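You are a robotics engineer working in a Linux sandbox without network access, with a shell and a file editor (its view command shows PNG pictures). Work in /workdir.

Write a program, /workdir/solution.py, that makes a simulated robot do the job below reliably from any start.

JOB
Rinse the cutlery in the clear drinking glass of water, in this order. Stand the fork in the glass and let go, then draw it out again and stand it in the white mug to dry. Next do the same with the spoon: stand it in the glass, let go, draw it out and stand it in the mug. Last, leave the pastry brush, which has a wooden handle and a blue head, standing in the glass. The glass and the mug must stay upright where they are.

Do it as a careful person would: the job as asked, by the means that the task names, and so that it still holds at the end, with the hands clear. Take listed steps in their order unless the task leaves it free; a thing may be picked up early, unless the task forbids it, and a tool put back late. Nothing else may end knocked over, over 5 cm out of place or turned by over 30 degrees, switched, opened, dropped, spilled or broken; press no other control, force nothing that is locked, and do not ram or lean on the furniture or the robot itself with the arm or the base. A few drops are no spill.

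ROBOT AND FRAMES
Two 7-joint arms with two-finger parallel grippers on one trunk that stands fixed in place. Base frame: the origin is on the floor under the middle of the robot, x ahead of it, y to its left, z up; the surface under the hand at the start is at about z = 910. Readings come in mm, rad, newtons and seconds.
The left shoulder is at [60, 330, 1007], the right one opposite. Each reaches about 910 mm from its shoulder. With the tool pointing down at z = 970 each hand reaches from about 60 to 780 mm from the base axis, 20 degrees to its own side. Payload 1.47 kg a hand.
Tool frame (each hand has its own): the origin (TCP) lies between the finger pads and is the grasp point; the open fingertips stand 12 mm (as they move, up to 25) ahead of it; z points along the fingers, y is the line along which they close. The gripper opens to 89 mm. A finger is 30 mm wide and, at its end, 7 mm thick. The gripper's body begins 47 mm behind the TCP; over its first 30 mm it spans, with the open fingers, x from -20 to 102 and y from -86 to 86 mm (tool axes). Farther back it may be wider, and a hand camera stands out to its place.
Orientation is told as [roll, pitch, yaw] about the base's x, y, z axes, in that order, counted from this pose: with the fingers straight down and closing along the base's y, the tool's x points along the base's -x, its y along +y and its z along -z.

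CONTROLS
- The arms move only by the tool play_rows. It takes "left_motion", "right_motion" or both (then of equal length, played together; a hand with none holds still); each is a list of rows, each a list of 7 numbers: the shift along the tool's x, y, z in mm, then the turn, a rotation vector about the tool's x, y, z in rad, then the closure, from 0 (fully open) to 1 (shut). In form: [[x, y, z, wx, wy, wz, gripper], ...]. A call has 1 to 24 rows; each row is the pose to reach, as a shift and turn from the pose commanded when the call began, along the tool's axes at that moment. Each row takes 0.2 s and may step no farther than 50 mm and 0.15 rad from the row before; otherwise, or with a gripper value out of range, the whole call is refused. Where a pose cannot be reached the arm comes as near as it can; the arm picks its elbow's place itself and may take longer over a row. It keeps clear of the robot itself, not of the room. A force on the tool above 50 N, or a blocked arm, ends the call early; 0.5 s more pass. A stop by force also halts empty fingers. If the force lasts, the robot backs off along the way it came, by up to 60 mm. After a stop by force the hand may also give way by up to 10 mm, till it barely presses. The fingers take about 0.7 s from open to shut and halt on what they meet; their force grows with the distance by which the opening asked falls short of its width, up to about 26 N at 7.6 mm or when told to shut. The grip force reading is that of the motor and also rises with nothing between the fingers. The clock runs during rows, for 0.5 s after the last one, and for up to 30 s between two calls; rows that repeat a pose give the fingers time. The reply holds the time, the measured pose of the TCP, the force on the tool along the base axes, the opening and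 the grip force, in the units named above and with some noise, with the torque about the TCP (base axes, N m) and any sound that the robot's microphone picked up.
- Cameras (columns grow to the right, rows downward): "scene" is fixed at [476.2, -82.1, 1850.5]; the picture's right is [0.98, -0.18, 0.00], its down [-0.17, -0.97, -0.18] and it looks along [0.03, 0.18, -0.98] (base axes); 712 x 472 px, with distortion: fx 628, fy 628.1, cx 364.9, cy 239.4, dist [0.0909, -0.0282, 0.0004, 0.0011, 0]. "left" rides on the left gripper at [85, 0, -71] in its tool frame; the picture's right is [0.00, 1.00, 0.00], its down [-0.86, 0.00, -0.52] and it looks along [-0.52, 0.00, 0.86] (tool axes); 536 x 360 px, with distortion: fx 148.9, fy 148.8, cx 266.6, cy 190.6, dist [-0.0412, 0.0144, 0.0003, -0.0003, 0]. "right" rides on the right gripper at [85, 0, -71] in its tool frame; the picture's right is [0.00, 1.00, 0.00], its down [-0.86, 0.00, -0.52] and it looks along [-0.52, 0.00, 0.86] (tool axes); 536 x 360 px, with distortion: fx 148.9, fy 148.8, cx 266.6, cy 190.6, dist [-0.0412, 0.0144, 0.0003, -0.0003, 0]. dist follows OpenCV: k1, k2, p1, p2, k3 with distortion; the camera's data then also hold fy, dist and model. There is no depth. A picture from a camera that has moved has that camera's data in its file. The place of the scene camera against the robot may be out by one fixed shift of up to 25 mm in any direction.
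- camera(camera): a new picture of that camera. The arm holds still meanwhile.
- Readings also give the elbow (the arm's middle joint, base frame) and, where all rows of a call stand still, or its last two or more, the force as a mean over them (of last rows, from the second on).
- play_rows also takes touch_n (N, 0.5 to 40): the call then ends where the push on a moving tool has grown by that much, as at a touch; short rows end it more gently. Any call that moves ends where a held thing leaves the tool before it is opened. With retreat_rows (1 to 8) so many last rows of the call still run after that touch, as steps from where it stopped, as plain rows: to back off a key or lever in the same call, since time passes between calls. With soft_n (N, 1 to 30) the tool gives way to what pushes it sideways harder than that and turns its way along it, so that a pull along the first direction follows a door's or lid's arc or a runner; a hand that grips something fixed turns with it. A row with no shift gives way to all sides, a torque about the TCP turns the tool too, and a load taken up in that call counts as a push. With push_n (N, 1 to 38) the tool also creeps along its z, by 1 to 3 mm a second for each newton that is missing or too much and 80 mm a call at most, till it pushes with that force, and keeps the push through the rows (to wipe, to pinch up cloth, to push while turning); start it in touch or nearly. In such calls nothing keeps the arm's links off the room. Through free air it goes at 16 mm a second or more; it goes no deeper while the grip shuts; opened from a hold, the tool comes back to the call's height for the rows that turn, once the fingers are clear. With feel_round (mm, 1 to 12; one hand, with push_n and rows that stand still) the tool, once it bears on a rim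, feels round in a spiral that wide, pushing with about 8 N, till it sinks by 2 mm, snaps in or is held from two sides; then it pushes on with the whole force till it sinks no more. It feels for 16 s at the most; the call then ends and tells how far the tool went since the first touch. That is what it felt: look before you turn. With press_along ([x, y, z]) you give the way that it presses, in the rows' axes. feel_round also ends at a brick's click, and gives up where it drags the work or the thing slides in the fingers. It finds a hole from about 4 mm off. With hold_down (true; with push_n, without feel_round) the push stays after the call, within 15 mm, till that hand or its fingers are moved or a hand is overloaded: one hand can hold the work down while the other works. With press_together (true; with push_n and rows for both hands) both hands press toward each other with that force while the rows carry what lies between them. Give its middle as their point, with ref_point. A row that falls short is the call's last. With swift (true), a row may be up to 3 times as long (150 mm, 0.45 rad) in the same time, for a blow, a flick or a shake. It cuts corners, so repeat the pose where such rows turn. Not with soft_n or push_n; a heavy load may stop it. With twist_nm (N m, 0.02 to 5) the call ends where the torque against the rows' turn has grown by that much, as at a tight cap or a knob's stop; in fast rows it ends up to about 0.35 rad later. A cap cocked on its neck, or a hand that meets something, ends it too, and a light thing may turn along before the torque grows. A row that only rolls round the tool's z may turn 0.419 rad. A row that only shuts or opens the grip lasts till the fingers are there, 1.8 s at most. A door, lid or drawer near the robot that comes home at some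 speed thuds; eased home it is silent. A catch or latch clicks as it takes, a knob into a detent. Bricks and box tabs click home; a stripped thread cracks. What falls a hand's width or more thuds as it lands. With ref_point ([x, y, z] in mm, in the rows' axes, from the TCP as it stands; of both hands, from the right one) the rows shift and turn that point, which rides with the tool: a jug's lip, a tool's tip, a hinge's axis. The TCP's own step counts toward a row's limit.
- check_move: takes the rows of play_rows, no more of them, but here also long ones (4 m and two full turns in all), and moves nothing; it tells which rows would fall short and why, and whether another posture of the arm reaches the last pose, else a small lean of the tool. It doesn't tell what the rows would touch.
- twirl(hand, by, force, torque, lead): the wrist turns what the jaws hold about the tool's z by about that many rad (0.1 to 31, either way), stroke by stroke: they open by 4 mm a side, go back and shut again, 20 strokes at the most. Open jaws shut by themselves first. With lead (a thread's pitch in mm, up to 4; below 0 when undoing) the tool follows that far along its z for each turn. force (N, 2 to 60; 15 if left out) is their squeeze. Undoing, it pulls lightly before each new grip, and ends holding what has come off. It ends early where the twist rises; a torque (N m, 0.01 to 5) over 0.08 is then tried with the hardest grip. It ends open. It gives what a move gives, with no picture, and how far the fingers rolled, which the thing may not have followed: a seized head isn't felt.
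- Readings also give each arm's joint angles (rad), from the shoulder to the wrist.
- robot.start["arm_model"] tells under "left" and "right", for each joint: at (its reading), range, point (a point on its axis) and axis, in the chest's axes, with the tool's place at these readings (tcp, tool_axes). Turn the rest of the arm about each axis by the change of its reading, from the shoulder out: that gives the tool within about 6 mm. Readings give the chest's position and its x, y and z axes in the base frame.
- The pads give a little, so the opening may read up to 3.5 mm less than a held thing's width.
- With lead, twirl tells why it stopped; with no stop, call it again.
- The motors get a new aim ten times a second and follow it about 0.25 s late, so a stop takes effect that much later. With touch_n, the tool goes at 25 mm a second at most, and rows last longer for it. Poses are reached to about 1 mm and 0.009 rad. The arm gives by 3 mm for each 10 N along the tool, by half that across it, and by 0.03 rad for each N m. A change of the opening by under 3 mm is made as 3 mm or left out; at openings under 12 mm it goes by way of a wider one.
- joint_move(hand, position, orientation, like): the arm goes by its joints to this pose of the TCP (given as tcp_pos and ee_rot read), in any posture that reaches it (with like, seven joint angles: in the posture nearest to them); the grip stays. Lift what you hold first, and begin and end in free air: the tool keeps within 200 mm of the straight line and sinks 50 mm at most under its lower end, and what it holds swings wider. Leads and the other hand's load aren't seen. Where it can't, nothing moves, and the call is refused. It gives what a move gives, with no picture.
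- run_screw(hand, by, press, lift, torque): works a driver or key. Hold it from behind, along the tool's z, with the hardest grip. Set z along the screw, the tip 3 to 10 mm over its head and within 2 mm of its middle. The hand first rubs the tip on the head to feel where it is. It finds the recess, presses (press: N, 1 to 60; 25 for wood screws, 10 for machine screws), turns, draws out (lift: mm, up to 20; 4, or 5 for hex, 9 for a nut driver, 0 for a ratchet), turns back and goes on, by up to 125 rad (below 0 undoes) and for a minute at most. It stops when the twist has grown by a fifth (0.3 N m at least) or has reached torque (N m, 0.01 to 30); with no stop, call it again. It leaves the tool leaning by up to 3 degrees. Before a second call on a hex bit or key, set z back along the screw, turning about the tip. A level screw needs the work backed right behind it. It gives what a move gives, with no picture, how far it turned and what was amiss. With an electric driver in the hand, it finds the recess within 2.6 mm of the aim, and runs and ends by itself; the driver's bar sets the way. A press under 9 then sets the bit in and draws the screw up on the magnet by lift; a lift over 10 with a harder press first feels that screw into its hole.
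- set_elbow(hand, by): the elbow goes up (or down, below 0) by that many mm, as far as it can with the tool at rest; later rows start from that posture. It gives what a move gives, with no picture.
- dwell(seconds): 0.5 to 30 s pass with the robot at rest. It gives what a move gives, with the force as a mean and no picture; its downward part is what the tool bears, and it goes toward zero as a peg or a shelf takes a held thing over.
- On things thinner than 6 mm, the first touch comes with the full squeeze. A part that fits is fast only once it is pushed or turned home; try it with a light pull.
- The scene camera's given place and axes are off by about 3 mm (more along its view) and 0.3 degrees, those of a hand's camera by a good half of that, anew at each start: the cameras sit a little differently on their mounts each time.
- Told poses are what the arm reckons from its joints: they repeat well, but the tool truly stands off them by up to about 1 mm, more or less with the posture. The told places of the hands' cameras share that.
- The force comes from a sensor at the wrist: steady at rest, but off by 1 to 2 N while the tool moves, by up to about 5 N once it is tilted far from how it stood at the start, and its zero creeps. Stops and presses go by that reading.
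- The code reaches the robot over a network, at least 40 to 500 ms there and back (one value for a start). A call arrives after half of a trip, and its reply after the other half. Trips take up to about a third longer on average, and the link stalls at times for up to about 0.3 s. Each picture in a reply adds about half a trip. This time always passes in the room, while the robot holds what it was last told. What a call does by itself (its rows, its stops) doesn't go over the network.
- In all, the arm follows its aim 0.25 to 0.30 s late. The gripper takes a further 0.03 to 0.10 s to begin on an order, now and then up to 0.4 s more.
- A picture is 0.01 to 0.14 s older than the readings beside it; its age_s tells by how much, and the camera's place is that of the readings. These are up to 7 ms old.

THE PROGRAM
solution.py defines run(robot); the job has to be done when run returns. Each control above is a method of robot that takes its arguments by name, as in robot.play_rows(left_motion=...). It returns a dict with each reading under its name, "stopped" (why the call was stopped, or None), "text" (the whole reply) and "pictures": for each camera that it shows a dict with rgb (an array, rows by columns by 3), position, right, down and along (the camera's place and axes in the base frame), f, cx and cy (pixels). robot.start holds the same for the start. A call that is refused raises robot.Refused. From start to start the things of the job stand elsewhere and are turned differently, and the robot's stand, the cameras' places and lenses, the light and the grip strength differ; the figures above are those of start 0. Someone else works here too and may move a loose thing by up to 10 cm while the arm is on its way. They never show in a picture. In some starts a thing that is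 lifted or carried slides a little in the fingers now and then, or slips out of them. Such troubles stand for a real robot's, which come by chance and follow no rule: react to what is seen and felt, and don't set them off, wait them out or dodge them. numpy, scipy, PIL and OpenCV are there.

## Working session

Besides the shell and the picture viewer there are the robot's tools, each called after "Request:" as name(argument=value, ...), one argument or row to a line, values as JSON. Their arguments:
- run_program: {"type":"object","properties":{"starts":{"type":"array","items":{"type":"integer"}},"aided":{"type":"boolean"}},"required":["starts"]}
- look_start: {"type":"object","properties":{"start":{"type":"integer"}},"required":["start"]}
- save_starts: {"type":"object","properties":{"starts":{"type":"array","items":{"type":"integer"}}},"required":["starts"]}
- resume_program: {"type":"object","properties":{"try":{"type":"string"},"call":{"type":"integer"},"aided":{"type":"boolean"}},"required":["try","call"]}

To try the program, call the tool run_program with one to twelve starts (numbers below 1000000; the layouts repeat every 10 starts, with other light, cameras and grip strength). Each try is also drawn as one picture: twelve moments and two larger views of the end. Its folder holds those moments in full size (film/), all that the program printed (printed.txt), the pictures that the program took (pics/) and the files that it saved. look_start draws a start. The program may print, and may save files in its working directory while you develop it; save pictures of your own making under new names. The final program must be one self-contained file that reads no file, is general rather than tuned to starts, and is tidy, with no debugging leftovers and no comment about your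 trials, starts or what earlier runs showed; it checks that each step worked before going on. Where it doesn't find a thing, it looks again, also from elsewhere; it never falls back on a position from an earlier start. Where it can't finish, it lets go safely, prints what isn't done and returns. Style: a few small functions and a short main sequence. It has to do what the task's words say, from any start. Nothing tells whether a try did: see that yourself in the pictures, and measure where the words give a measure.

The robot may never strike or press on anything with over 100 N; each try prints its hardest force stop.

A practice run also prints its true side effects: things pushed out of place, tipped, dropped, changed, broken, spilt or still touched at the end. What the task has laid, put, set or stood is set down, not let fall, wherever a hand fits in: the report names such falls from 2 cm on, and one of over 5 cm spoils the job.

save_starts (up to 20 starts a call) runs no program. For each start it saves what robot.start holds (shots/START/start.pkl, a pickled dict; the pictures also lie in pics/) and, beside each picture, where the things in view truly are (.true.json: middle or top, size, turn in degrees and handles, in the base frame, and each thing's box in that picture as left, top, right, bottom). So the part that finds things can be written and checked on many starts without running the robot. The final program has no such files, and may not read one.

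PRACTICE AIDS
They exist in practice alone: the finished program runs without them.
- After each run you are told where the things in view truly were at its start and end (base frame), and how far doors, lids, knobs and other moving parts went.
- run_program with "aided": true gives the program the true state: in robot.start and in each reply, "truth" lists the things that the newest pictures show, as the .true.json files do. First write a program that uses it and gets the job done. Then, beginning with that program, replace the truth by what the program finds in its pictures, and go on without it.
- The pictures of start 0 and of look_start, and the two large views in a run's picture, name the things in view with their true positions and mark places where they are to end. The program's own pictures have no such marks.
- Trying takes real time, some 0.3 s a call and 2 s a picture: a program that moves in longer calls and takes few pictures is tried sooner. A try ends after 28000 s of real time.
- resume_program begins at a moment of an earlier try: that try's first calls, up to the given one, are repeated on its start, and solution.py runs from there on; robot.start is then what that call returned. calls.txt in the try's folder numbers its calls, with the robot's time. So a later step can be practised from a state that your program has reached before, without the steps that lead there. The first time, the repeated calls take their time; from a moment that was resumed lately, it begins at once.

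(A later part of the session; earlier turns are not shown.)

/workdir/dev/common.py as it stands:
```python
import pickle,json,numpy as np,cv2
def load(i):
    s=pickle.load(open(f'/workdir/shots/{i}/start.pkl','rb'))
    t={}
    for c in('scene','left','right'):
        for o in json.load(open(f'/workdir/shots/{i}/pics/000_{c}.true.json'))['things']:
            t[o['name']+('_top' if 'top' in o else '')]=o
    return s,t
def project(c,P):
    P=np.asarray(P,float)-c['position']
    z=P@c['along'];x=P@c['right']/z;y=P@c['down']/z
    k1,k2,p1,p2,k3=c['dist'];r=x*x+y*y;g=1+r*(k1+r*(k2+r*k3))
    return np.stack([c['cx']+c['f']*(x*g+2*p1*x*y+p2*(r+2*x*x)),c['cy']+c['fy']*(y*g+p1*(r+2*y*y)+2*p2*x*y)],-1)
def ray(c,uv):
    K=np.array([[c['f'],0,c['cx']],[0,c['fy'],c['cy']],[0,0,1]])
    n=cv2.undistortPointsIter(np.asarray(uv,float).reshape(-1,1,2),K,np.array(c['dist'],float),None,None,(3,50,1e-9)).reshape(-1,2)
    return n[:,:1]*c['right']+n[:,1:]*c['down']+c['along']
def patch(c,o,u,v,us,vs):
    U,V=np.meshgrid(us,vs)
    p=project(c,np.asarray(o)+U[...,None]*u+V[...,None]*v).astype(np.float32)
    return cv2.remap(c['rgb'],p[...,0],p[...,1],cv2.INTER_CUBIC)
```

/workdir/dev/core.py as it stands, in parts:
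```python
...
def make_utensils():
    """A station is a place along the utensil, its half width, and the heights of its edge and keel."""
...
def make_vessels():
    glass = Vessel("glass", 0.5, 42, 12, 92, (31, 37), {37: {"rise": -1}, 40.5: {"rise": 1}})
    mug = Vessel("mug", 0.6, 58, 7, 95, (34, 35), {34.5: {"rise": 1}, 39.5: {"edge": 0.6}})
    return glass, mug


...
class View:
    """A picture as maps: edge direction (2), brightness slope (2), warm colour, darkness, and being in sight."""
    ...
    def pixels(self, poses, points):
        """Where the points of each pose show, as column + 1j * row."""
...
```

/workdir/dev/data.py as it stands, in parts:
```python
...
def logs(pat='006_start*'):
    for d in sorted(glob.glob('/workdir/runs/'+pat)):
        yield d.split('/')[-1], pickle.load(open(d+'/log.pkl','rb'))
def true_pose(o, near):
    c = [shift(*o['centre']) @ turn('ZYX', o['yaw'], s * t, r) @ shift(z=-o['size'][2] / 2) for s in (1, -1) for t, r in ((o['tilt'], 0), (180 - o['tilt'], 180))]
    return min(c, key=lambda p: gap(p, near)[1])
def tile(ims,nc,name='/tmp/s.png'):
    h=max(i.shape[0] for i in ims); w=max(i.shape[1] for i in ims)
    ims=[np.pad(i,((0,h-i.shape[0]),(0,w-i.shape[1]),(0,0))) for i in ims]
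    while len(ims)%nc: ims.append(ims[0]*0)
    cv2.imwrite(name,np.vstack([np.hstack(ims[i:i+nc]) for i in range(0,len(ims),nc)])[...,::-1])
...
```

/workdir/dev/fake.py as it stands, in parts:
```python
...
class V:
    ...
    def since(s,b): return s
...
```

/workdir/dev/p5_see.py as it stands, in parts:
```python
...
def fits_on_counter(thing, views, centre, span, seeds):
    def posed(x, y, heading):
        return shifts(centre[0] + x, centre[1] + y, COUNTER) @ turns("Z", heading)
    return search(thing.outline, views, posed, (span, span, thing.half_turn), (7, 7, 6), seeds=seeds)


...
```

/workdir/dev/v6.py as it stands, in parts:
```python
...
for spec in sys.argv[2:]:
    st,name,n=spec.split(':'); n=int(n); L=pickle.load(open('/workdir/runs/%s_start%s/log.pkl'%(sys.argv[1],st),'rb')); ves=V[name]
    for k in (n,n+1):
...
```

View /tmp/s.png

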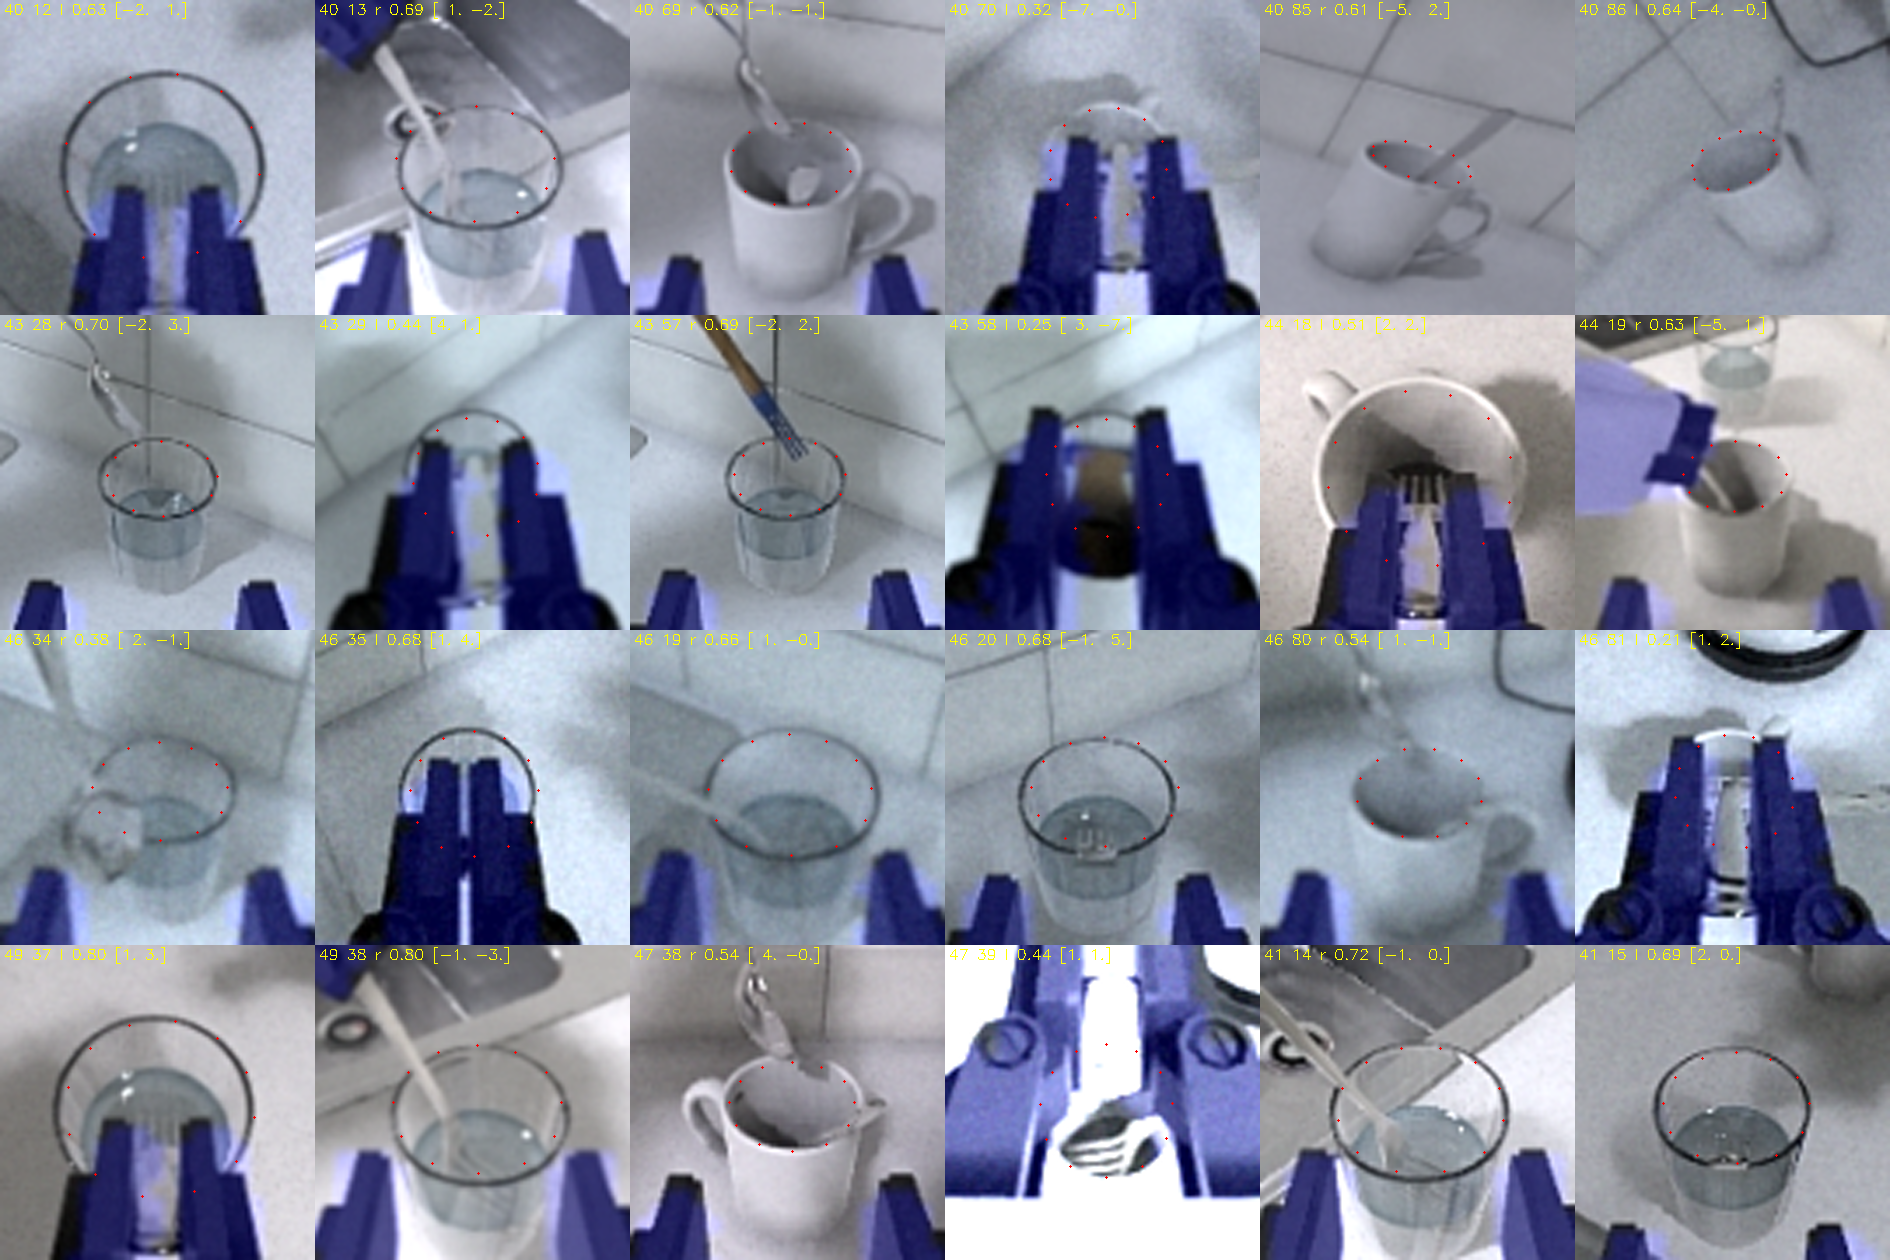

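```bash
cd /workdir/dev; cat > t23.py <<'E'
from data import *
import sys
def vw(l): return View(l['picture'],l['arms'])
V={v.name:v for v in make_vessels()}
def tv(l,n):
    k={'glass':'tumbler','mug':'mug'}[n]; t=l['truth']
    return np.array(t[k+'_top']['top'][:2]) if k+'_top' in t else np.array(t[k]['centre'][:2]) if n=='glass' and k in t else None
R=[]
for name,L in logs(sys.argv[1]):
    for n,l in enumerate(L):
        for c in l['calls']:
            if c[0]=='find' and c[1] in V and len(c[2])==2 and l['step']=='stand':
                ves=V[c[1]]; t=tv(L[c[2][1]],c[1])
                if t is None: continue
                row=[]
                for k in sorted(c[2],key=lambda k:L[k]['camera']!='right'):
                    v=vw(L[k]); f=fits_on_counter(ves,[v],t,125,8); d=np.array([np.linalg.norm(p[:2,3]-t) for g,p in f])
                    near=fits_on_counter(ves,[v],t,14,2)[0]; e=near[1][:2,3]-t; w=t-v.eye[:2]; rise=np.degrees(np.arctan2(v.eye[2]-1003,np.linalg.norm(w))); w/=np.linalg.norm(w)
                    row+=[near[0],max([g for (g,p),x in zip(f,d) if x>15]+[0]),e@w,e@[-w[1],w[0]],*e,rise]
                R.append((name[-2:],n,c[1],*row))
pickle.dump(R,open('/tmp/R.pkl','wb'))
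for name in V:
    A=np.array([r[3:] for r in R if r[2]==name]); print(name,len(A))
    for lab,B in (('helper',A[:,:7]),('own',A[:,7:])):
        print(' ',lab,'grade',np.quantile(B[:,0],[0,.05,.25,.5]),'false',np.quantile(B[:,1],[.5,.95,1]),'margin min',(B[:,0]-B[:,1]).min().round(2))
        B=B[B[:,0]>.5]; print('     n',len(B),'along',B[:,2].mean().round(1),B[:,2].std().round(1),'side',B[:,3].mean().round(1),B[:,3].std().round(1),'max',np.abs(B[:,2:4]).max(0))
    B=A[(A[:,7]>.5)]; m=(B[:,4:6]+B[:,11:13])/2; print('  mean of both rms',np.sqrt((m**2).sum(1).mean()).round(1),'helper rms',np.sqrt((B[:,4:6]**2).sum(1).mean()).round(1),'own',np.sqrt((B[:,11:13]**2).sum(1).mean()).round(1))
print([(r[:3],round(r[3],2),round(r[4],2)) for r in R if r[3]<.52])
E
python t23.py '014*'
```

```text
glass 129
  helper grade [0.38 0.54 0.67 0.74] false [0.19 0.27 0.29] margin min 0.21
     n 127 along -1.0 1.6 side 0.1 1.5 max [4.04 3.35]
  own grade [0.15 0.25 0.44 0.64] false [0.22 0.3  0.35] margin min -0.07
     n 89 along -0.5 1.5 side 1.1 1.5 max [3.72 4.52]
  mean of both rms 1.1 helper rms 2.3 own 2.5
mug 75
  helper grade [0.54 0.57 0.63 0.71] false [0.44 0.56 0.6 ] margin min 0.1
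     n 75 along -0.3 2.1 side 0.8 1.8 max [6.81 5.16]
  own grade [0.2  0.23 0.32 0.48] false [0.35 0.48 0.56] margin min -0.19
     n 37 along 0.1 2.4 side 1.0 1.6 max [5.55 4.37]
  mean of both rms 2.1 helper rms 3.3 own 3.1
[(('46', 34, 'glass'), np.float64(0.38), np.float64(0.17)), (('46', 62, 'glass'), np.float64(0.45), np.float64(0.12)), (('46', 64, 'glass'), np.float64(0.51), np.float64(0.16)), (('47', 69, 'glass'), np.float64(0.52), np.float64(0.16))]
```

```bash
cd /workdir/runs; grep -v -E "find (glass|mug)" 014_start42/debug.txt | cut -c1-200 | sed -n 9,75p
```

```text
seek ['', 'pastry brush'] call 15 t 13
    find pastry brush [4] 330 True grade 0.80 rivals [0.42, 0.37] [409. -66.] err (array([-5., -6.]), 0) cpu 4.0
pick ['', 'fork'] call 16 t 13
    go right 7 of 150 [ 494.  158. 1056.] q [ 0.8  0.5  0.   1.2  0.   1.3 -0.1] calls 7 cpu 0.6
    find fork [5] 125 True grade 0.47 rivals [0.39, 0.33] [512. 181.] err (array([-4., -1.]), 0) cpu 0.7
    touch right {'step': 0.8, 'touch': 3} left [0.3 0.4 6. ] [0.1 0.2 0.9]
    take right 8.5 [0.2 0.2 1. ]
  TROUBLE the fork slipped out call 29
seek ['', 'fork'] call 31 t 56
    go right 0 of 2 [ 310. -330. 1190.] q [-0.3 -1.  -0.   2.2  0.3  1.5 -0.8] calls 8 cpu 0.4
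    find fork [6] 330 True grade 0.50 rivals [0.41, 0.41] [501. 166.] err (array([-8.,  0.]), 1) cpu 4.3
pick ['', 'fork'] call 40 t 66
    go right 7 of 150 [ 488.  146. 1056.] q [ 0.8  0.4  0.   1.2  0.   1.3 -0.2] calls 6 cpu 0.5
    find fork [7] 125 True grade 0.47 rivals [0.37, 0.36] [505. 171.] err (array([-2., -1.]), -1) cpu 0.8
    touch right {'step': 0.8, 'touch': 3} left [-0.1  0.5  6.1] [-0.4  0.2  0.7]
    take right 8.5 [-0.2  0.3  0.6]
hand_over ['right', 'left'] call 52 t 95
    go right 98 of 216 [ 498.   -3. 1112.] q [0.4 0.1 0.  1.6 0.5 1.3 1.7] calls 6 cpu 0.6
    go left 133 of 228 [ 384.  -15. 1060.] q [ 0.9  0.1  0.5  2.  -1.2  1.7  2.2] calls 4 cpu 0.1
    hold right fork 9 grade 0.61 eye [ -46. -154.  134.] change [[1.0, -2.0], [1.0, 1.0]] err [[-2.0, 1.0, -2.0], [-2.0, -1.0, 1.0]] prior err [[-3.0, 1.0, -0.0], [-3.0, -1.0, -0.0]]
    go left 0 of 3 [ 466.  175. 1086.] q [-0.1 -0.2 -0.1  2.4  1.5  1.5 -2.2] calls 7 cpu 0.3
    take left 11.3 [-1.   0.   0.6]
stand ['left', 'glass'] call 78 t 132
    go left 50 of 132 [ 610.  233. 1191.] q [-0.2 -0.1  0.   1.8  1.   1.1 -1.5] calls 6 cpu 0.6
    go right 121 of 228 [ 552.  100. 1075.] q [ 0.8  0.1 -0.   2.  -1.9  0.6  2.1] calls 6 cpu 0.4
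    hold left fork 11 grade 0.59 eye [ -64. -159.   24.] change [[6.0, 1.0], [7.0, 0.0]] err [[5.0, 0.0, -1.0], [5.0, 0.0, 0.0]] prior err [[-1.0, 0.0, -2.0], [-1.0, 0.0, -0.0]]
    touch left {'step': 0.8, 'touch': 2.5} left [ 0.1  0.7 11.1] [ 0.  -0.3  1.6]
    standing fork 15 20 grade 0.44 heading -60 -> -58 err (array([[-1., -1., -1.]]), -60)
draw_out ['left', 'fork'] call 105 t 167
    go left 1 of 3 [ 598.  261. 1091.] q [-0.2 -0.1 -0.   2.1  1.3  1.1 -1.9] calls 1 cpu 0.0
    take left 11.3 [0.  0.  0.4]
stand ['left', 'mug'] call 110 t 177
    NO ROUTE left
    go right 0 of 2 [ 310. -330. 1190.] q [-0.3 -1.  -0.   2.2  0.3  1.5 -0.8] calls 6 cpu 0.3
    go left 58 of 132 [ 508.  -78. 1193.] q [ 1.1  0.2 -0.1  1.4 -1.   1.4  1.5] calls 15 cpu 0.9
    go right 163 of 228 [ 512. -221. 1141.] q [-0.1 -0.4 -0.1  2.4  1.4  1.1 -1.9] calls 3 cpu 0.1
    hold left fork 18 grade 0.48 eye [-177. -164.  -93.] change [[4.0, -1.0], [4.0, 0.0]] err [[4.0, 1.0, -2.0], [4.0, 1.0, -1.0]] prior err [[-0.0, 1.0, -1.0], [-0.0, 1.0, -1.0]]
    touch left {'step': 0.8, 'touch': 2.5} left [-0.1 -0.5 12.7] [ 0.4 -0.5  1.3]
    standing fork 22 20 grade 0.32 heading 20 -> 19 err (array([[ 1., -0., -1.]]), 19)
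  TROUBLE the fork does not show in the mug call 143
seek ['', 'fork'] call 143 t 221
    go right 0 of 2 [ 310. -330. 1190.] q [-0.3 -1.  -0.   2.2  0.3  1.5 -0.8] calls 3 cpu 0.3
    go left 12 of 20 [ 488.   93. 1110.] q [ 0.6 -0.5 -0.1  2.5  0.7  0.3 -0.8] calls 5 cpu 0.3
    go left 0 of 2 [ 310.  330. 1190.] q [-0.3 -1.  -0.   2.2  0.3  1.5 -0.8] calls 3 cpu 0.0
    go right 12 of 20 [ 488. -166. 1110.] q [-0.2 -0.6  0.3  2.5  1.1  0.7 -1.3] calls 2 cpu 0.0
    standing fork 24 180 grade 0.36 heading 20 -> 52 err (array([[ 2., -3.,  1.]]), 19)
    go right 0 of 2 [ 310. -330. 1190.] q [-0.3 -1.  -0.   2.2  0.3  1.5 -0.8] calls 2 cpu 0.0
    find fork [26] 330 True grade 0.46 rivals [0.27, 0.29] [ 644. -264.] err (array([-145., -171.]), 34) cpu 4.4
pick ['', 'fork'] call 161 t 242
  TROUBLE the fork is out of reach call 161
seek ['', 'fork'] call 161 t 242
    go left 12 of 20 [ 562.  238. 1167.] q [ 0.  -0.3 -0.   2.1  0.9  0.8 -1.3] calls 3 cpu 0.0
    find fork [27] 330 False grade 0.41 rivals []  err  cpu 4.3
    go left 1 of 2 [ 310.  330. 1190.] q [-0.3 -0.9 -0.   2.2  0.4  1.6 -1.1] calls 2 cpu 0.0
    go right 13 of 20 [ 357. -143. 1218.] q [-0.1 -0.9  0.2  2.2  0.6  1.3 -0.7] calls 1 cpu 0.0
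    find fork [28] 330 True grade 0.48 rivals [0.58, 0.35, 0.52, 0.35, 0.52, 0.35, 0.52, 0.42, 0.39] [ 802. -242.] err (array([-263.,  113.]), 141) cpu 4.2
pick ['', 'fork'] call 169 t 259
  TROUBLE the fork is out of reach call 169
seek ['', 'fork'] call 169 t 259
    go right 1 of 2 [ 310. -330. 1190.] q [-0.3 -0.9 -0.   2.2  0.4  1.6 -1.1] calls 1 cpu 0.0
    go left 15 of 20 [ 390.  299. 1218.] q [-0.3 -0.6 -0.   2.1  0.6  1.6 -1.4] calls 1 cpu 0.0
    find fork [29] 330 False grade 0.42 rivals []  err  cpu 4.2
    go left 1 of 2 [ 310.  330. 1190.] q [-0.3 -0.9 -0.   2.2  0.4  1.6 -1.1] calls 1 cpu 0.0
    go right 8 of 20 [ 484. -128. 1167.] q [ 0.  -0.7  0.4  2.4  0.2  0.4  0.1] calls 3 cpu 0.0
    find fork [30] 330 True grade 0.47 rivals [0.34, 0.35] [436. 374.] err (array([410., 182.]), 68) cpu 4.4
pick ['', 'fork'] call 177 t 275
    go right 111 of 150 [ 416.  302. 1054.] q [ 1.   0.6  0.   1.   0.   1.1 -0.4] calls 5 cpu 0.1
```

```bash
cd /workdir/runs; grep -v -E "find (glass|mug)|    go " 014_start46/debug.txt | cut -c1-180 | awk '/^pick.*spoon/{p=1} p' | head -75
```

```text
pick ['', 'spoon'] call 162 t 268
    find spoon [30] 125 True grade 0.46 rivals [0.37, 0.32] [366. 169.] err (array([ 1., -5.]), -2) cpu 0.8
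    touch right {'step': 0.8, 'touch': 3} left [ 0.3 -0.2  6.1] [ 0.  -0.5  0.8]
    take right 7.5 [0.1 0.3 1.1]
hand_over ['right', 'left'] call 181 t 305
    hold right spoon 32 grade 0.31 eye [-142. -120.   12.] change [[-26.0, 44.0], [-49.0, -54.0]] err [[-19.0, 11.0, -51.0], [-38.0, -7.0, 16.0]] prior err [[33.0, 14.0, -52.0], [-
    take left 3.6 [ 0.4 -2.4 -1.4]
stand ['left', 'glass'] call 200 t 338
    hold left spoon 34 grade 0.31 eye [ -67. -177.  -18.] change [[-39.0, -2.0], [-39.0, -25.0]] err [[-71.0, -14.0, -13.0], [-76.0, 28.0, -12.0]] prior err [[-35.0, -1.0, -8.0], [
  TROUBLE the glass is not where it was call 211
seek ['', 'glass'] call 211 t 351
lay_down ['left'] call 227 t 374
  TROUBLE the spoon slipped out call 233
seek ['', 'spoon'] call 235 t 388
    find spoon [38] 330 True grade 0.58 rivals [0.43, 0.39] [534.  56.] err (array([ 9., -2.]), 1) cpu 4.2
pick ['', 'spoon'] call 239 t 393
    find spoon [39] 125 True grade 0.44 rivals [0.32, 0.32] [528.  52.] err (array([ 1., -5.]), 5) cpu 0.8
    touch right {'step': 0.8, 'touch': 3} left [-0.1  0.3  6.4] [ 0.2 -0.5  0.8]
    take right 7.5 [ 0.3 -0.5  2.3]
hand_over ['right', 'left'] call 251 t 424
    hold right spoon 41 grade 0.52 eye [-195. -120.   53.] change [[26.0, -2.0], [27.0, -5.0]] err [[26.0, 1.0, -2.0], [27.0, 4.0, -5.0]] prior err [[0.0, 0.0, 0.0], [0.0, 4.0, 0.0
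    take left 11.7 [-1.6 -3.  -2. ]
stand ['left', 'glass'] call 270 t 454
    hold left spoon 43 grade 0.51 eye [ -85. -178.  -21.] change [[-23.0, 0.0], [-23.0, 6.0]] err [[3.0, 1.0, 0.0], [3.0, 5.0, 3.0]] prior err [[26.0, 2.0, -0.0], [26.0, 6.0, -3.0]
  TROUBLE the glass is not where it was call 283
seek ['', 'glass'] call 283 t 470
stand ['left', 'glass'] call 295 t 488
    SWING FAILED right [-0.06 -0.72  0.48  2.62  0.17  2.38 -0.89] [-0.17 -0.8   0.21  2.41  0.26  2.   -0.97]
    hold left spoon 47 grade 0.50 eye [-110. -177.   -4.] change [[-0.0, 1.0], [-0.0, -1.0]] err [[2.0, 1.0, 2.0], [2.0, 5.0, 2.0]] prior err [[3.0, 1.0, 0.0], [3.0, 5.0, 3.0]]
  TROUBLE the glass is not where it was call 313
seek ['', 'glass'] call 313 t 509
    SWING OFF right [ 0.44  0.03  0.25  1.67 -0.02  0.74 -0.04] [ 0.73  0.03 -0.05  1.68 -0.01  0.73 -0.05]
    SWING OFF right [ 0.26 -0.    0.38  1.62  0.15  0.91 -0.32] [ 0.7  -0.   -0.07  1.63  0.14  0.91 -0.31]
stand ['left', 'glass'] call 335 t 541
    hold left spoon 52 grade 0.21 eye [-209. -133.  -43.] change [[0.0, 0.0], [0.0, 0.0]] err [[3.0, -1.0, 3.0], [3.0, 2.0, 6.0]] prior err [[3.0, -1.0, 3.0], [3.0, 2.0, 6.0]]
  TROUBLE the spoon does not show well in the left hand call 351
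stand ['left', 'glass'] call 351 t 563
    hold left spoon 54 grade 0.24 eye [-243. -132.  -24.] change [[32.0, -6.0], [30.0, 8.0]] err [[35.0, -1.0, -3.0], [33.0, 2.0, 13.0]] prior err [[3.0, -1.0, 2.0], [3.0, 2.0, 5.0
  TROUBLE the spoon has slid in the fingers call 362
stand ['left', 'glass'] call 363 t 579
    SWING OFF left [-0.13  0.05  0.47  1.79 -0.74  0.45  0.86] [ 0.12  0.04  0.21  1.79 -0.7   0.44  0.84]
    hold left spoon 57 grade 0.20 eye [-196. -146.    0.] change [[-12.0, -2.0], [-12.0, -4.0]] err [[23.0, -0.0, -6.0], [22.0, 3.0, 8.0]] prior err [[35.0, -0.0, -3.0], [33.0, 4.0
  TROUBLE the spoon did not come down on the floor of the glass call 378
stand ['left', 'glass'] call 379 t 612
    hold left spoon 60 grade 0.18 eye [-176. -178.    3.] change [[-14.0, -4.0], [-13.0, -17.0]] err [[10.0, -1.0, -8.0], [10.0, 3.0, -5.0]] prior err [[24.0, -1.0, -3.0], [22.0, 4
    touch left {'step': 0.8, 'touch': 2.5} left [ 0.2 -0.1  4.7] [-1.2 -2.1  0.5]
    standing spoon 64 20 grade 0.44 heading 0 -> 10 err (array([[-2., -0., -2.]]), -1)
draw_out ['left', 'spoon'] call 406 t 653
    take left 12.0 [-2.2 -2.4 -0.7]
stand ['left', 'mug'] call 413 t 668
    SWING FAILED left [ 0.11  0.29  0.16  1.46  1.04  0.95 -1.43] [-0.05  0.06  0.38  1.69  0.84  0.81 -0.86]
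    SWING FAILED left [ 0.11  0.29  0.16  1.46  1.04  0.95 -1.43] [ 0.02  0.16  0.11  1.65  1.09  1.18 -1.74]
    SWING FAILED left [ 0.11  0.29  0.16  1.46  1.04  0.95 -1.43] [-0.    0.14  0.09  1.7   1.2   1.18 -1.6 ]
    hold left spoon 67 grade 0.37 eye [-118. -191.   23.] change [[19.0, 1.0], [19.0, -11.0]] err [[17.0, 2.0, 1.0], [17.0, 3.0, 1.0]] prior err [[-1.0, 2.0, -2.0], [-2.0, 3.0, 10.
  TROUBLE the mug is not where it was call 454
seek ['', 'mug'] call 455 t 729
stand ['left', 'mug'] call 500 t 793
    hold left spoon 75 grade 0.40 eye [ -96. -178.    3.] change [[-14.0, -5.0], [-15.0, 4.0]] err [[7.0, 3.0, -0.0], [7.0, 3.0, -0.0]] prior err [[21.0, 3.0, 5.0], [22.0, 3.0, -5.
  TROUBLE the mug is not where it was call 516
seek ['', 'mug'] call 516 t 814
stand ['left', 'mug'] call 537 t 843
    SWING OFF right [ 0.61  0.01  0.08  1.85 -0.63  0.72  1.58] [ 0.34  0.01  0.35  1.85 -0.63  0.72  1.59]
    SWING OFF right [ 0.7  -0.01  0.05  1.97 -1.07  0.86  1.78] [ 0.37 -0.01  0.38  1.97 -1.07  0.86  1.78]
    SWING OFF right [ 0.79 -0.02  0.03  2.09 -1.52  1.01  1.97] [ 0.4  -0.02  0.42  2.08 -1.51  1.    1.97]
    hold left spoon 80 grade 0.45 eye [-117. -167.  -16.] change [[-0.0, -1.0], [-0.0, -7.0]] err [[8.0, 2.0, 0.0], [8.0, 3.0, 1.0]] prior err [[8.0, 2.0, 1.0], [8.0, 3.0, 8.0]]
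  TROUBLE the mug is not where it was call 556
seek ['', 'mug'] call 556 t 868
stand ['left', 'mug'] call 582 t 904
    hold left spoon 85 grade 0.36 eye [-104. -192.   26.] change [[5.0, -2.0], [6.0, -17.0]] err [[15.0, 1.0, 1.0], [15.0, 2.0, 1.0]] prior err [[9.0, 1.0, 2.0], [8.0, 3.0, 18.0]]
  TROUBLE the mug is not where it was call 599
seek ['', 'mug'] call 600 t 932
stand ['left', 'mug'] call 614 t 951
    hold left spoon 89 grade 0.34 eye [-126. -158.   37.] change [[-7.0, -5.0], [-7.0, -5.0]] err [[11.0, 1.0, -0.0], [11.0, 2.0, -1.0]] prior err [[18.0, 1.0, 5.0], [18.0, 2.0, 5.
  TROUBLE the mug is not where it was call 629
seek ['', 'mug'] call 629 t 972
```

```bash
cd /workdir/runs; grep -v -E "find (glass|mug)" 014_start46/debug.txt | cut -c1-150 | grep -B14 -A3 "slipped out call [0-9]\{3\}" | tail -18; cd ../dev; cat > v1.py <<'E'
from data import *
import sys
def vw(l): return View(l['picture'],l['arms'])
U={u.name:u for u in make_utensils()}
ims=[]
for spec in sys.argv[2:]:
  st,ns=spec.split(':'); L=pickle.load(open('/workdir/runs/%s_start%s/log.pkl'%(sys.argv[1],st),'rb'))
  for n in map(int,ns.split(',')):
    l=L[n]
    for c in l['calls']:
        if c[0] in('hold','standing'):
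            u=U[c[1]]; v=vw(l)
            pose=c[4]@c[5] if c[0]=='hold' else c[5]
            s=v.since(vw(L[c[2]])) if c[2] is not None else v
            p=v.pixels(pose[None],u.spine[[30 if c[0]=='hold' else 18]])[0,0]
            x0=int(np.clip(p.real-80,0,536-160)); y0=int(np.clip(p.imag-80,0,360-160))
            cr=lambda a:cv2.resize(a[y0:y0+160,x0:x0+160],None,fx=2,fy=2,interpolation=cv2.INTER_CUBIC)
            a=cr(l['picture']['rgb']); a=np.uint8(np.clip(a*(140/np.median(a)),0,255))
            m=s.maps[0]; d=cr(np.uint8(np.clip(np.dstack([np.hypot(m[...,0],m[...,1]),m[...,5].clip(0),.5*(1-m[...,6])])*255,0,255)))
            if c[1] in l['truth']:
                for p in v.pixels(true_pose(l['truth'][c[1]],pose)[None],u.spine[[0,15,30,45,59]])[0]: cv2.circle(d,(int((p.real-x0+.5)*2),int((p.imag-y0+.5)*2)),2,(255,255,255),-1)
            cv2.putText(a,st+' %d'%n,(3,14),0,.5,(255,255,0),1)
            ims+=[a,d]
tile(ims[:30],6)
E
python v1.py 014 46:32,34,41,43,52,54,57,60,67,85 42:22,24
```

```text
    go right 14 of 20 [ 358. -224. 1167.] q [-0.2 -0.9 -0.   2.5  0.9  1.3 -1.4] calls 1 cpu 0.0
    go right 0 of 2 [ 310. -330. 1190.] q [-0.3 -1.  -0.   2.2  0.3  1.5 -0.8] calls 1 cpu 0.0
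    go left 16 of 20 [ 412.  376. 1167.] q [-0.7 -0.3 -0.   2.   0.8  1.8 -1.9] calls 7 cpu 0.4
    go left 0 of 2 [ 310.  330. 1190.] q [-0.3 -1.  -0.   2.2  0.3  1.5 -0.8] calls 7 cpu 0.4
    go right 7 of 20 [ 540.  -70. 1218.] q [ 0.7 -0.1 -0.   1.7 -0.4  1.   0.8] calls 6 cpu 0.3
    go right 0 of 2 [ 310. -330. 1190.] q [-0.3 -1.  -0.   2.2  0.3  1.5 -0.8] calls 5 cpu 0.3
stand ['left', 'mug'] call 772 t 1171
    go left 4 of 132 [ 708.    2. 1195.] q [ 0.1  0.6  0.2  1.   0.9  1.2 -1.3] calls 9 cpu 0.6
    go right 100 of 228 [ 567.  -42. 1106.] q [ 0.8 -0.   0.   2.1 -1.5  1.   2. ] calls 5 cpu 0.4
    hold left spoon 108 grade 0.31 eye [ -86. -185.  -23.] change [[-13.0, -5.0], [-13.0, -4.0]] err [[8.0, 3.0, 0.0], [7.0, 0.0, 1.0]] prior err [[21
  TROUBLE the mug is not where it was call 790
seek ['', 'mug'] call 790 t 1196
    go right 0 of 2 [ 310. -330. 1190.] q [-0.3 -1.  -0.   2.2  0.3  1.5 -0.8] calls 6 cpu 0.3
    go left 9 of 20 [ 565.  121. 1218.] q [ 0.4 -0.2 -0.   1.8 -0.1  0.9  0.2] calls 8 cpu 0.4
  TROUBLE the spoon slipped out call 810
seek ['', 'mug'] call 812 t 1233
    go left 15 of 20 [ 390.  299. 1218.] q [-0.3 -0.6 -0.   2.1  0.6  1.6 -1.4] calls 1 cpu 0.0
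    go left 0 of 2 [ 310.  330. 1190.] q [-0.3 -1.  -0.   2.2  0.3  1.5 -0.8] calls 2 cpu 0.0
```

View /tmp/s.png

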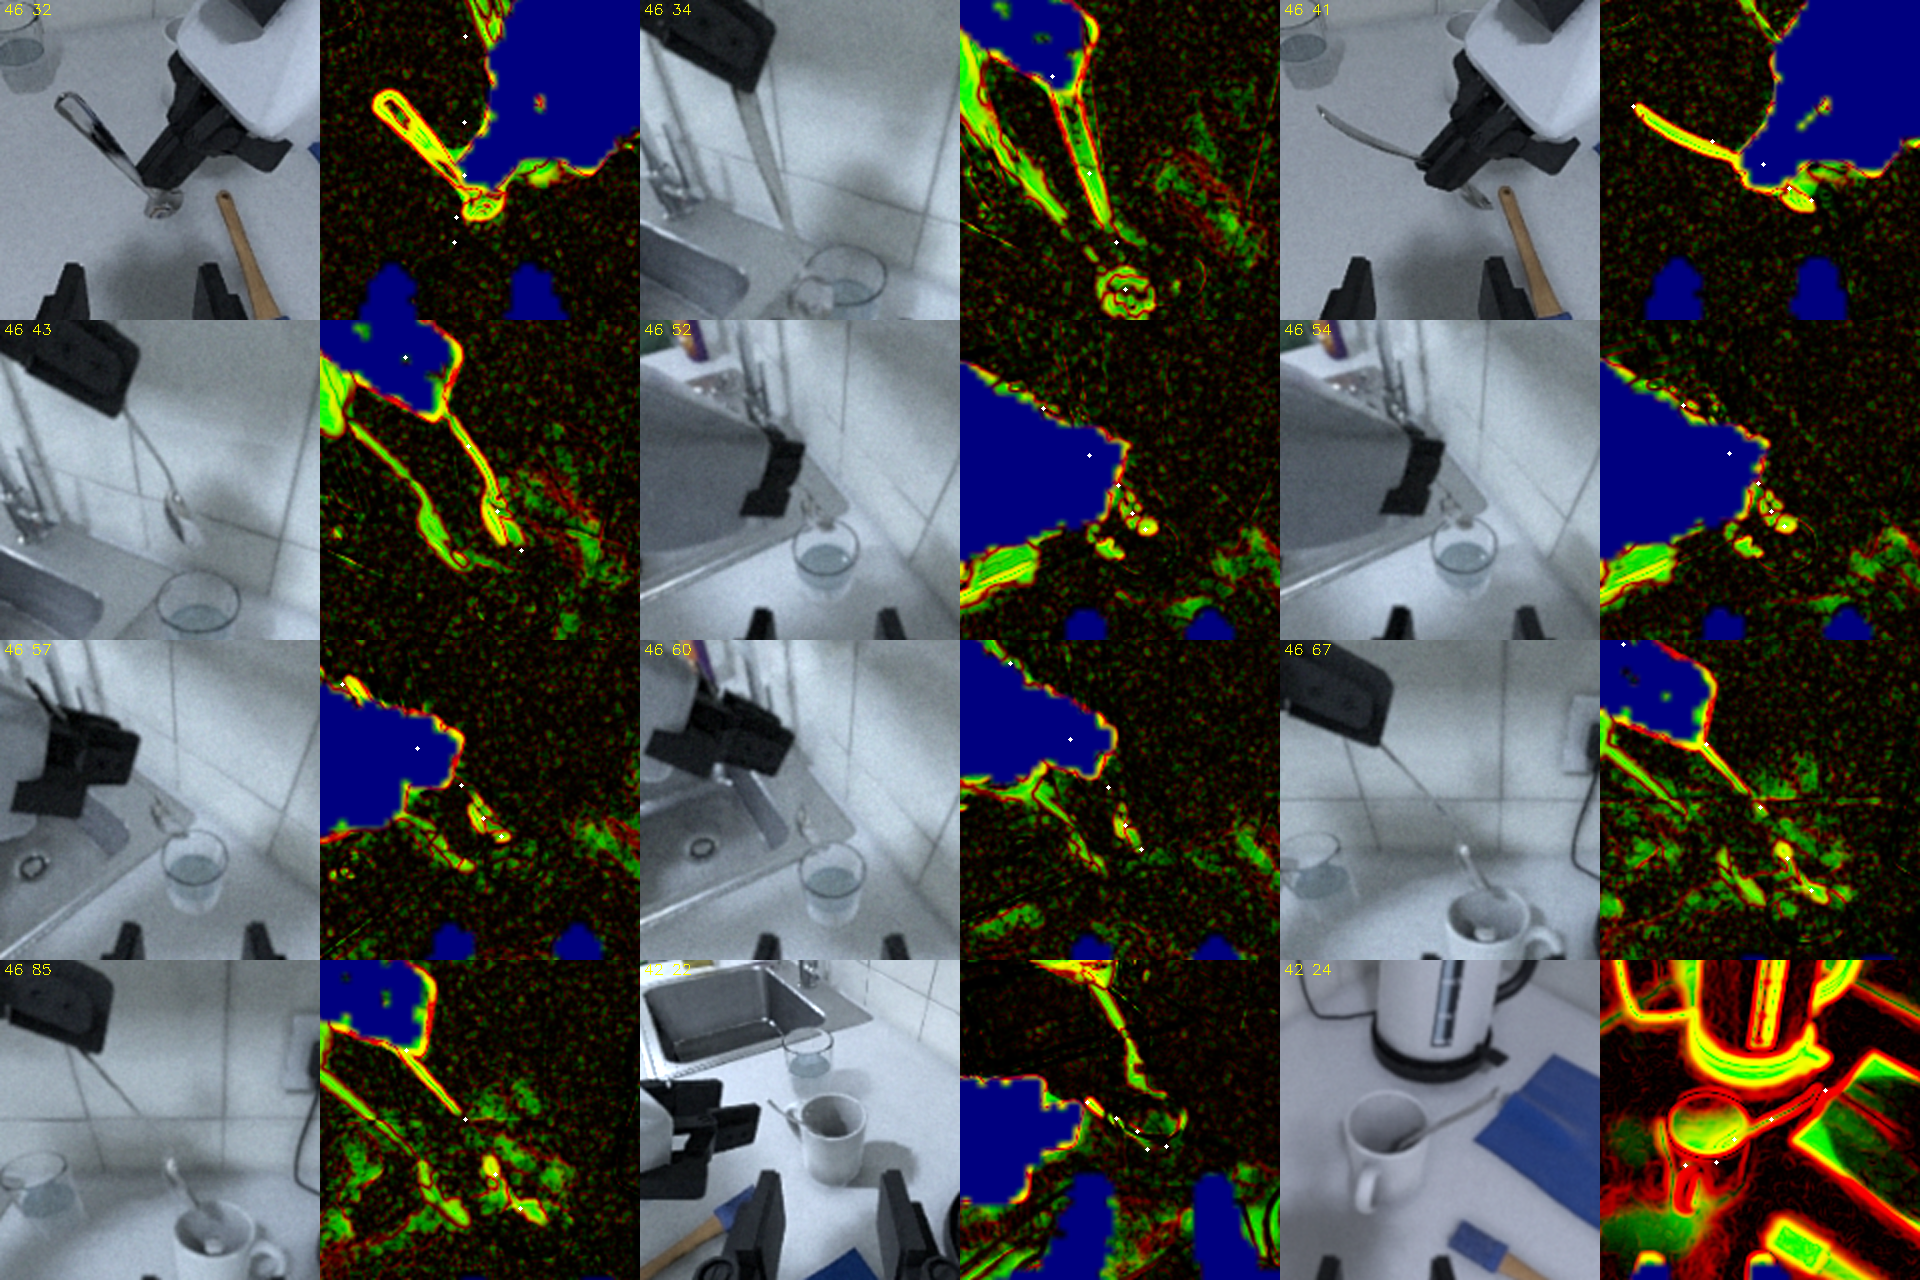

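```bash
cd /workdir/runs; for s in 43 47 49; do echo == $s; grep -E "^stand|hold left|touch left|come down|slid|take left" 014_start$s/debug.txt | cut -c1-215 | grep -B3 -E "come down|slid" | grep -v "^--"; done; echo; grep -A12 "^pick.*fork" 014_start45/debug.txt | grep -v -E "find (glass|mug)" | cut -c1-160 | head -30;  grep "hold right spoon" 014_start44/debug.txt | cut -c1-220
```

```text
== 43
    hold left pastry brush 70 grade 0.78 eye [-152. -201.   70.] change [[-5.0, 1.0], [-5.0, -1.0]] err [[6.0, 1.0, -2.0], [6.0, 1.0, -3.0]] prior err [[11.0, 1.0, -2.0], [11.0, 1.0, -2.0]]
stand ['left', 'glass'] call 489 t 691
    hold left pastry brush 74 grade 0.70 eye [-217. -132.  -23.] change [[13.0, 0.0], [13.0, 2.0]] err [[19.0, -0.0, -2.0], [19.0, 0.0, 0.0]] prior err [[6.0, -0.0, -2.0], [6.0, 0.0, -2.0]]
  TROUBLE the pastry brush did not come down on the floor of the glass call 514
== 47
    take left 12.0 [ 0.   0.5 -1.4]
stand ['left', 'mug'] call 219 t 385
    hold left spoon 35 grade 0.37 eye [-108. -177.  -15.] change [[3.0, -3.0], [-15.0, -92.0]] err [[2.0, 0.0, -1.0], [2.0, -0.0, 1.0]] prior err [[-2.0, 0.0, 0.0], [-33.0, 3.0, 88.0]]
  TROUBLE the spoon has slid in the fingers call 245
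    take left 17.6 [ 1.2 -0.2 -1.2]
stand ['left', 'glass'] call 421 t 722
    hold left pastry brush 64 grade 0.68 eye [-211. -161.   -6.] change [[19.0, 0.0], [19.0, -10.0]] err [[19.0, 1.0, 2.0], [19.0, 2.0, 3.0]] prior err [[-1.0, 0.0, 1.0], [-1.0, 2.0, 12.0]]
  TROUBLE the pastry brush did not come down on the floor of the glass call 439
== 49
    hold left fork 72 grade 0.48 eye [-274. -180.  -45.] change [[10.0, 1.0], [10.0, 0.0]] err [[10.0, 0.0, 1.0], [10.0, 1.0, 0.0]] prior err [[-1.0, 0.0, -1.0], [-1.0, 1.0, -0.0]]
stand ['left', 'mug'] call 477 t 884
    hold left fork 77 grade 0.45 eye [-275. -180.  -12.] change [[8.0, -0.0], [8.0, -5.0]] err [[17.0, -1.0, 1.0], [18.0, -1.0, -5.0]] prior err [[9.0, -1.0, 2.0], [10.0, -1.0, -0.0]]
  TROUBLE the fork did not come down on the floor of the mug call 497
    touch left {'step': 0.8, 'touch': 2.5} left [-0.2 -0.2  1.5] [ 0.6 -0.4  1.6]
stand ['left', 'glass'] call 717 t 1350
    hold left spoon 118 grade 0.64 eye [ -86. -150.   11.] change [[16.0, 3.0], [15.0, 12.0]] err [[29.0, 3.0, -1.0], [28.0, -2.0, 11.0]] prior err [[13.0, 3.0, -4.0], [13.0, -1.0, -1.0]]
  TROUBLE the spoon did not come down on the floor of the glass call 735
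stand ['left', 'glass'] call 736 t 1396
    hold left spoon 121 grade 0.54 eye [ -75. -157.   23.] change [[12.0, 2.0], [12.0, -2.0]] err [[40.0, 3.0, 2.0], [40.0, -1.0, 9.0]] prior err [[29.0, 3.0, -1.0], [28.0, -1.0, 11.0]]
  TROUBLE the spoon did not come down on the floor of the glass call 749
stand ['left', 'glass'] call 750 t 1430
    hold left spoon 124 grade 0.58 eye [ -13. -162.  -21.] change [[-32.0, -5.0], [-33.0, -2.0]] err [[9.0, 3.0, -4.0], [8.0, -1.0, 5.0]] prior err [[41.0, 2.0, 2.0], [40.0, -2.0, 9.0]]
  TROUBLE the spoon has slid in the fingers call 761
    touch left {'step': 0.8, 'touch': 2.5} left [ 0.6 -0.   4.7] [ 0.7 -0.5  1.8]
stand ['left', 'glass'] call 859 t 1635
    hold left spoon 145 grade 0.43 eye [-182. -195.   35.] change [[4.0, 0.0], [4.0, -2.0]] err [[13.0, 4.0, -2.0], [13.0, 0.0, -4.0]] prior err [[8.0, 4.0, -2.0], [8.0, 0.0, -2.0]]
  TROUBLE the spoon did not come down on the floor of the glass call 879

pick ['', 'fork'] call 16 t 16
    go right 53 of 150 [ 567.  185. 1054.] q [0.8 0.6 0.  1.1 0.  1.1 0.3] calls 8 cpu 0.5
    find fork [5] 125 True grade 0.53 rivals [0.41, 0.35] [612. 218.] err (array([ 1., -0.]), 1) cpu 0.8
    touch right {'step': 0.8, 'touch': 3} left [0.7 0.4 9.4] [0.9 0.4 1.1]
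    take right 0.0 [ 1.4 -0.2  2.3]
  TROUBLE the right hand missed the fork call 29
pick ['', 'fork'] call 31 t 57
    go right 53 of 150 [ 570.  180. 1054.] q [0.8 0.6 0.  1.1 0.  1.1 0.3] calls 1 cpu 0.2
    find fork [6] 125 False grade 0.43 rivals []  err  cpu 0.7
  TROUBLE the fork is not where it was call 34
seek ['', 'fork'] call 34 t 60
    go right 0 of 2 [ 310. -330. 1190.] q [-0.3 -1.  -0.   2.2  0.3  1.5 -0.8] calls 8 cpu 0.3
    go left 10 of 20 [ 526.  192. 1167.] q [ 0.3 -0.5 -0.1  2.4  0.5  0.4 -0.6] calls 3 cpu 0.0
    find fork [7] 330 False grade 0.43 rivals []  err  cpu 4.7
    go left 1 of 2 [ 310.  330. 1190.] q [-0.3 -0.9 -0.   2.2  0.4  1.6 -1.1] calls 3 cpu 0.0
    go right 15 of 20 [ 390. -169. 1218.] q [-0.4 -0.7  0.3  2.1  0.8  1.5 -1.1] calls 1 cpu 0.0
    find fork [8] 330 True grade 0.48 rivals [0.35, 0.44] [315. 338.] err (array([143., 211.]), 67) cpu 4.0
pick ['', 'fork'] call 51 t 84
    NO ROUTE right
    NO ROUTE right
    NO ROUTE right
    NO ROUTE right
    NO ROUTE right
    go right 140 of 150 [ 310.  225. 1054.] q [1.1 0.2 0.  1.7 0.1 0.9 2.6] calls 5 cpu 0.2
    find fork [9] 125 False grade 0.34 rivals []  err  cpu 0.8
  TROUBLE the fork is not where it was call 58
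seek ['', 'fork'] call 58 t 99
    go right 0 of 2 [ 310. -330. 1190.] q [-0.3 -1.  -0.   2.2  0.3  1.5 -0.8] calls 7 cpu 0.3
--
pick ['', 'fork'] call 80 t 137
    hold right spoon 36 grade 0.28 eye [-202.  -70.    4.] change [[0.0, 0.0], [0.0, 0.0]] err [[-1.0, -0.0, 0.0], [-1.0, -0.0, 0.0]] prior err [[-1.0, -0.0, 0.0], [-1.0, -0.0, 0.0]]
    hold right spoon 38 grade 0.28 eye [-203.  -69.    6.] change [[0.0, 0.0], [0.0, 0.0]] err [[-1.0, -0.0, -0.0], [-1.0, -0.0, -0.0]] prior err [[-1.0, -0.0, -0.0], [-1.0, -0.0, -0.0]]
    hold right spoon 40 grade 0.36 eye [-199.   70.   -5.] change [[-4.0, -0.0], [-3.0, -14.0]] err [[-5.0, 2.0, 0.0], [-4.0, -1.0, -14.0]] prior err [[-1.0, 2.0, 0.0], [-1.0, -1.0, 0.0]]
```

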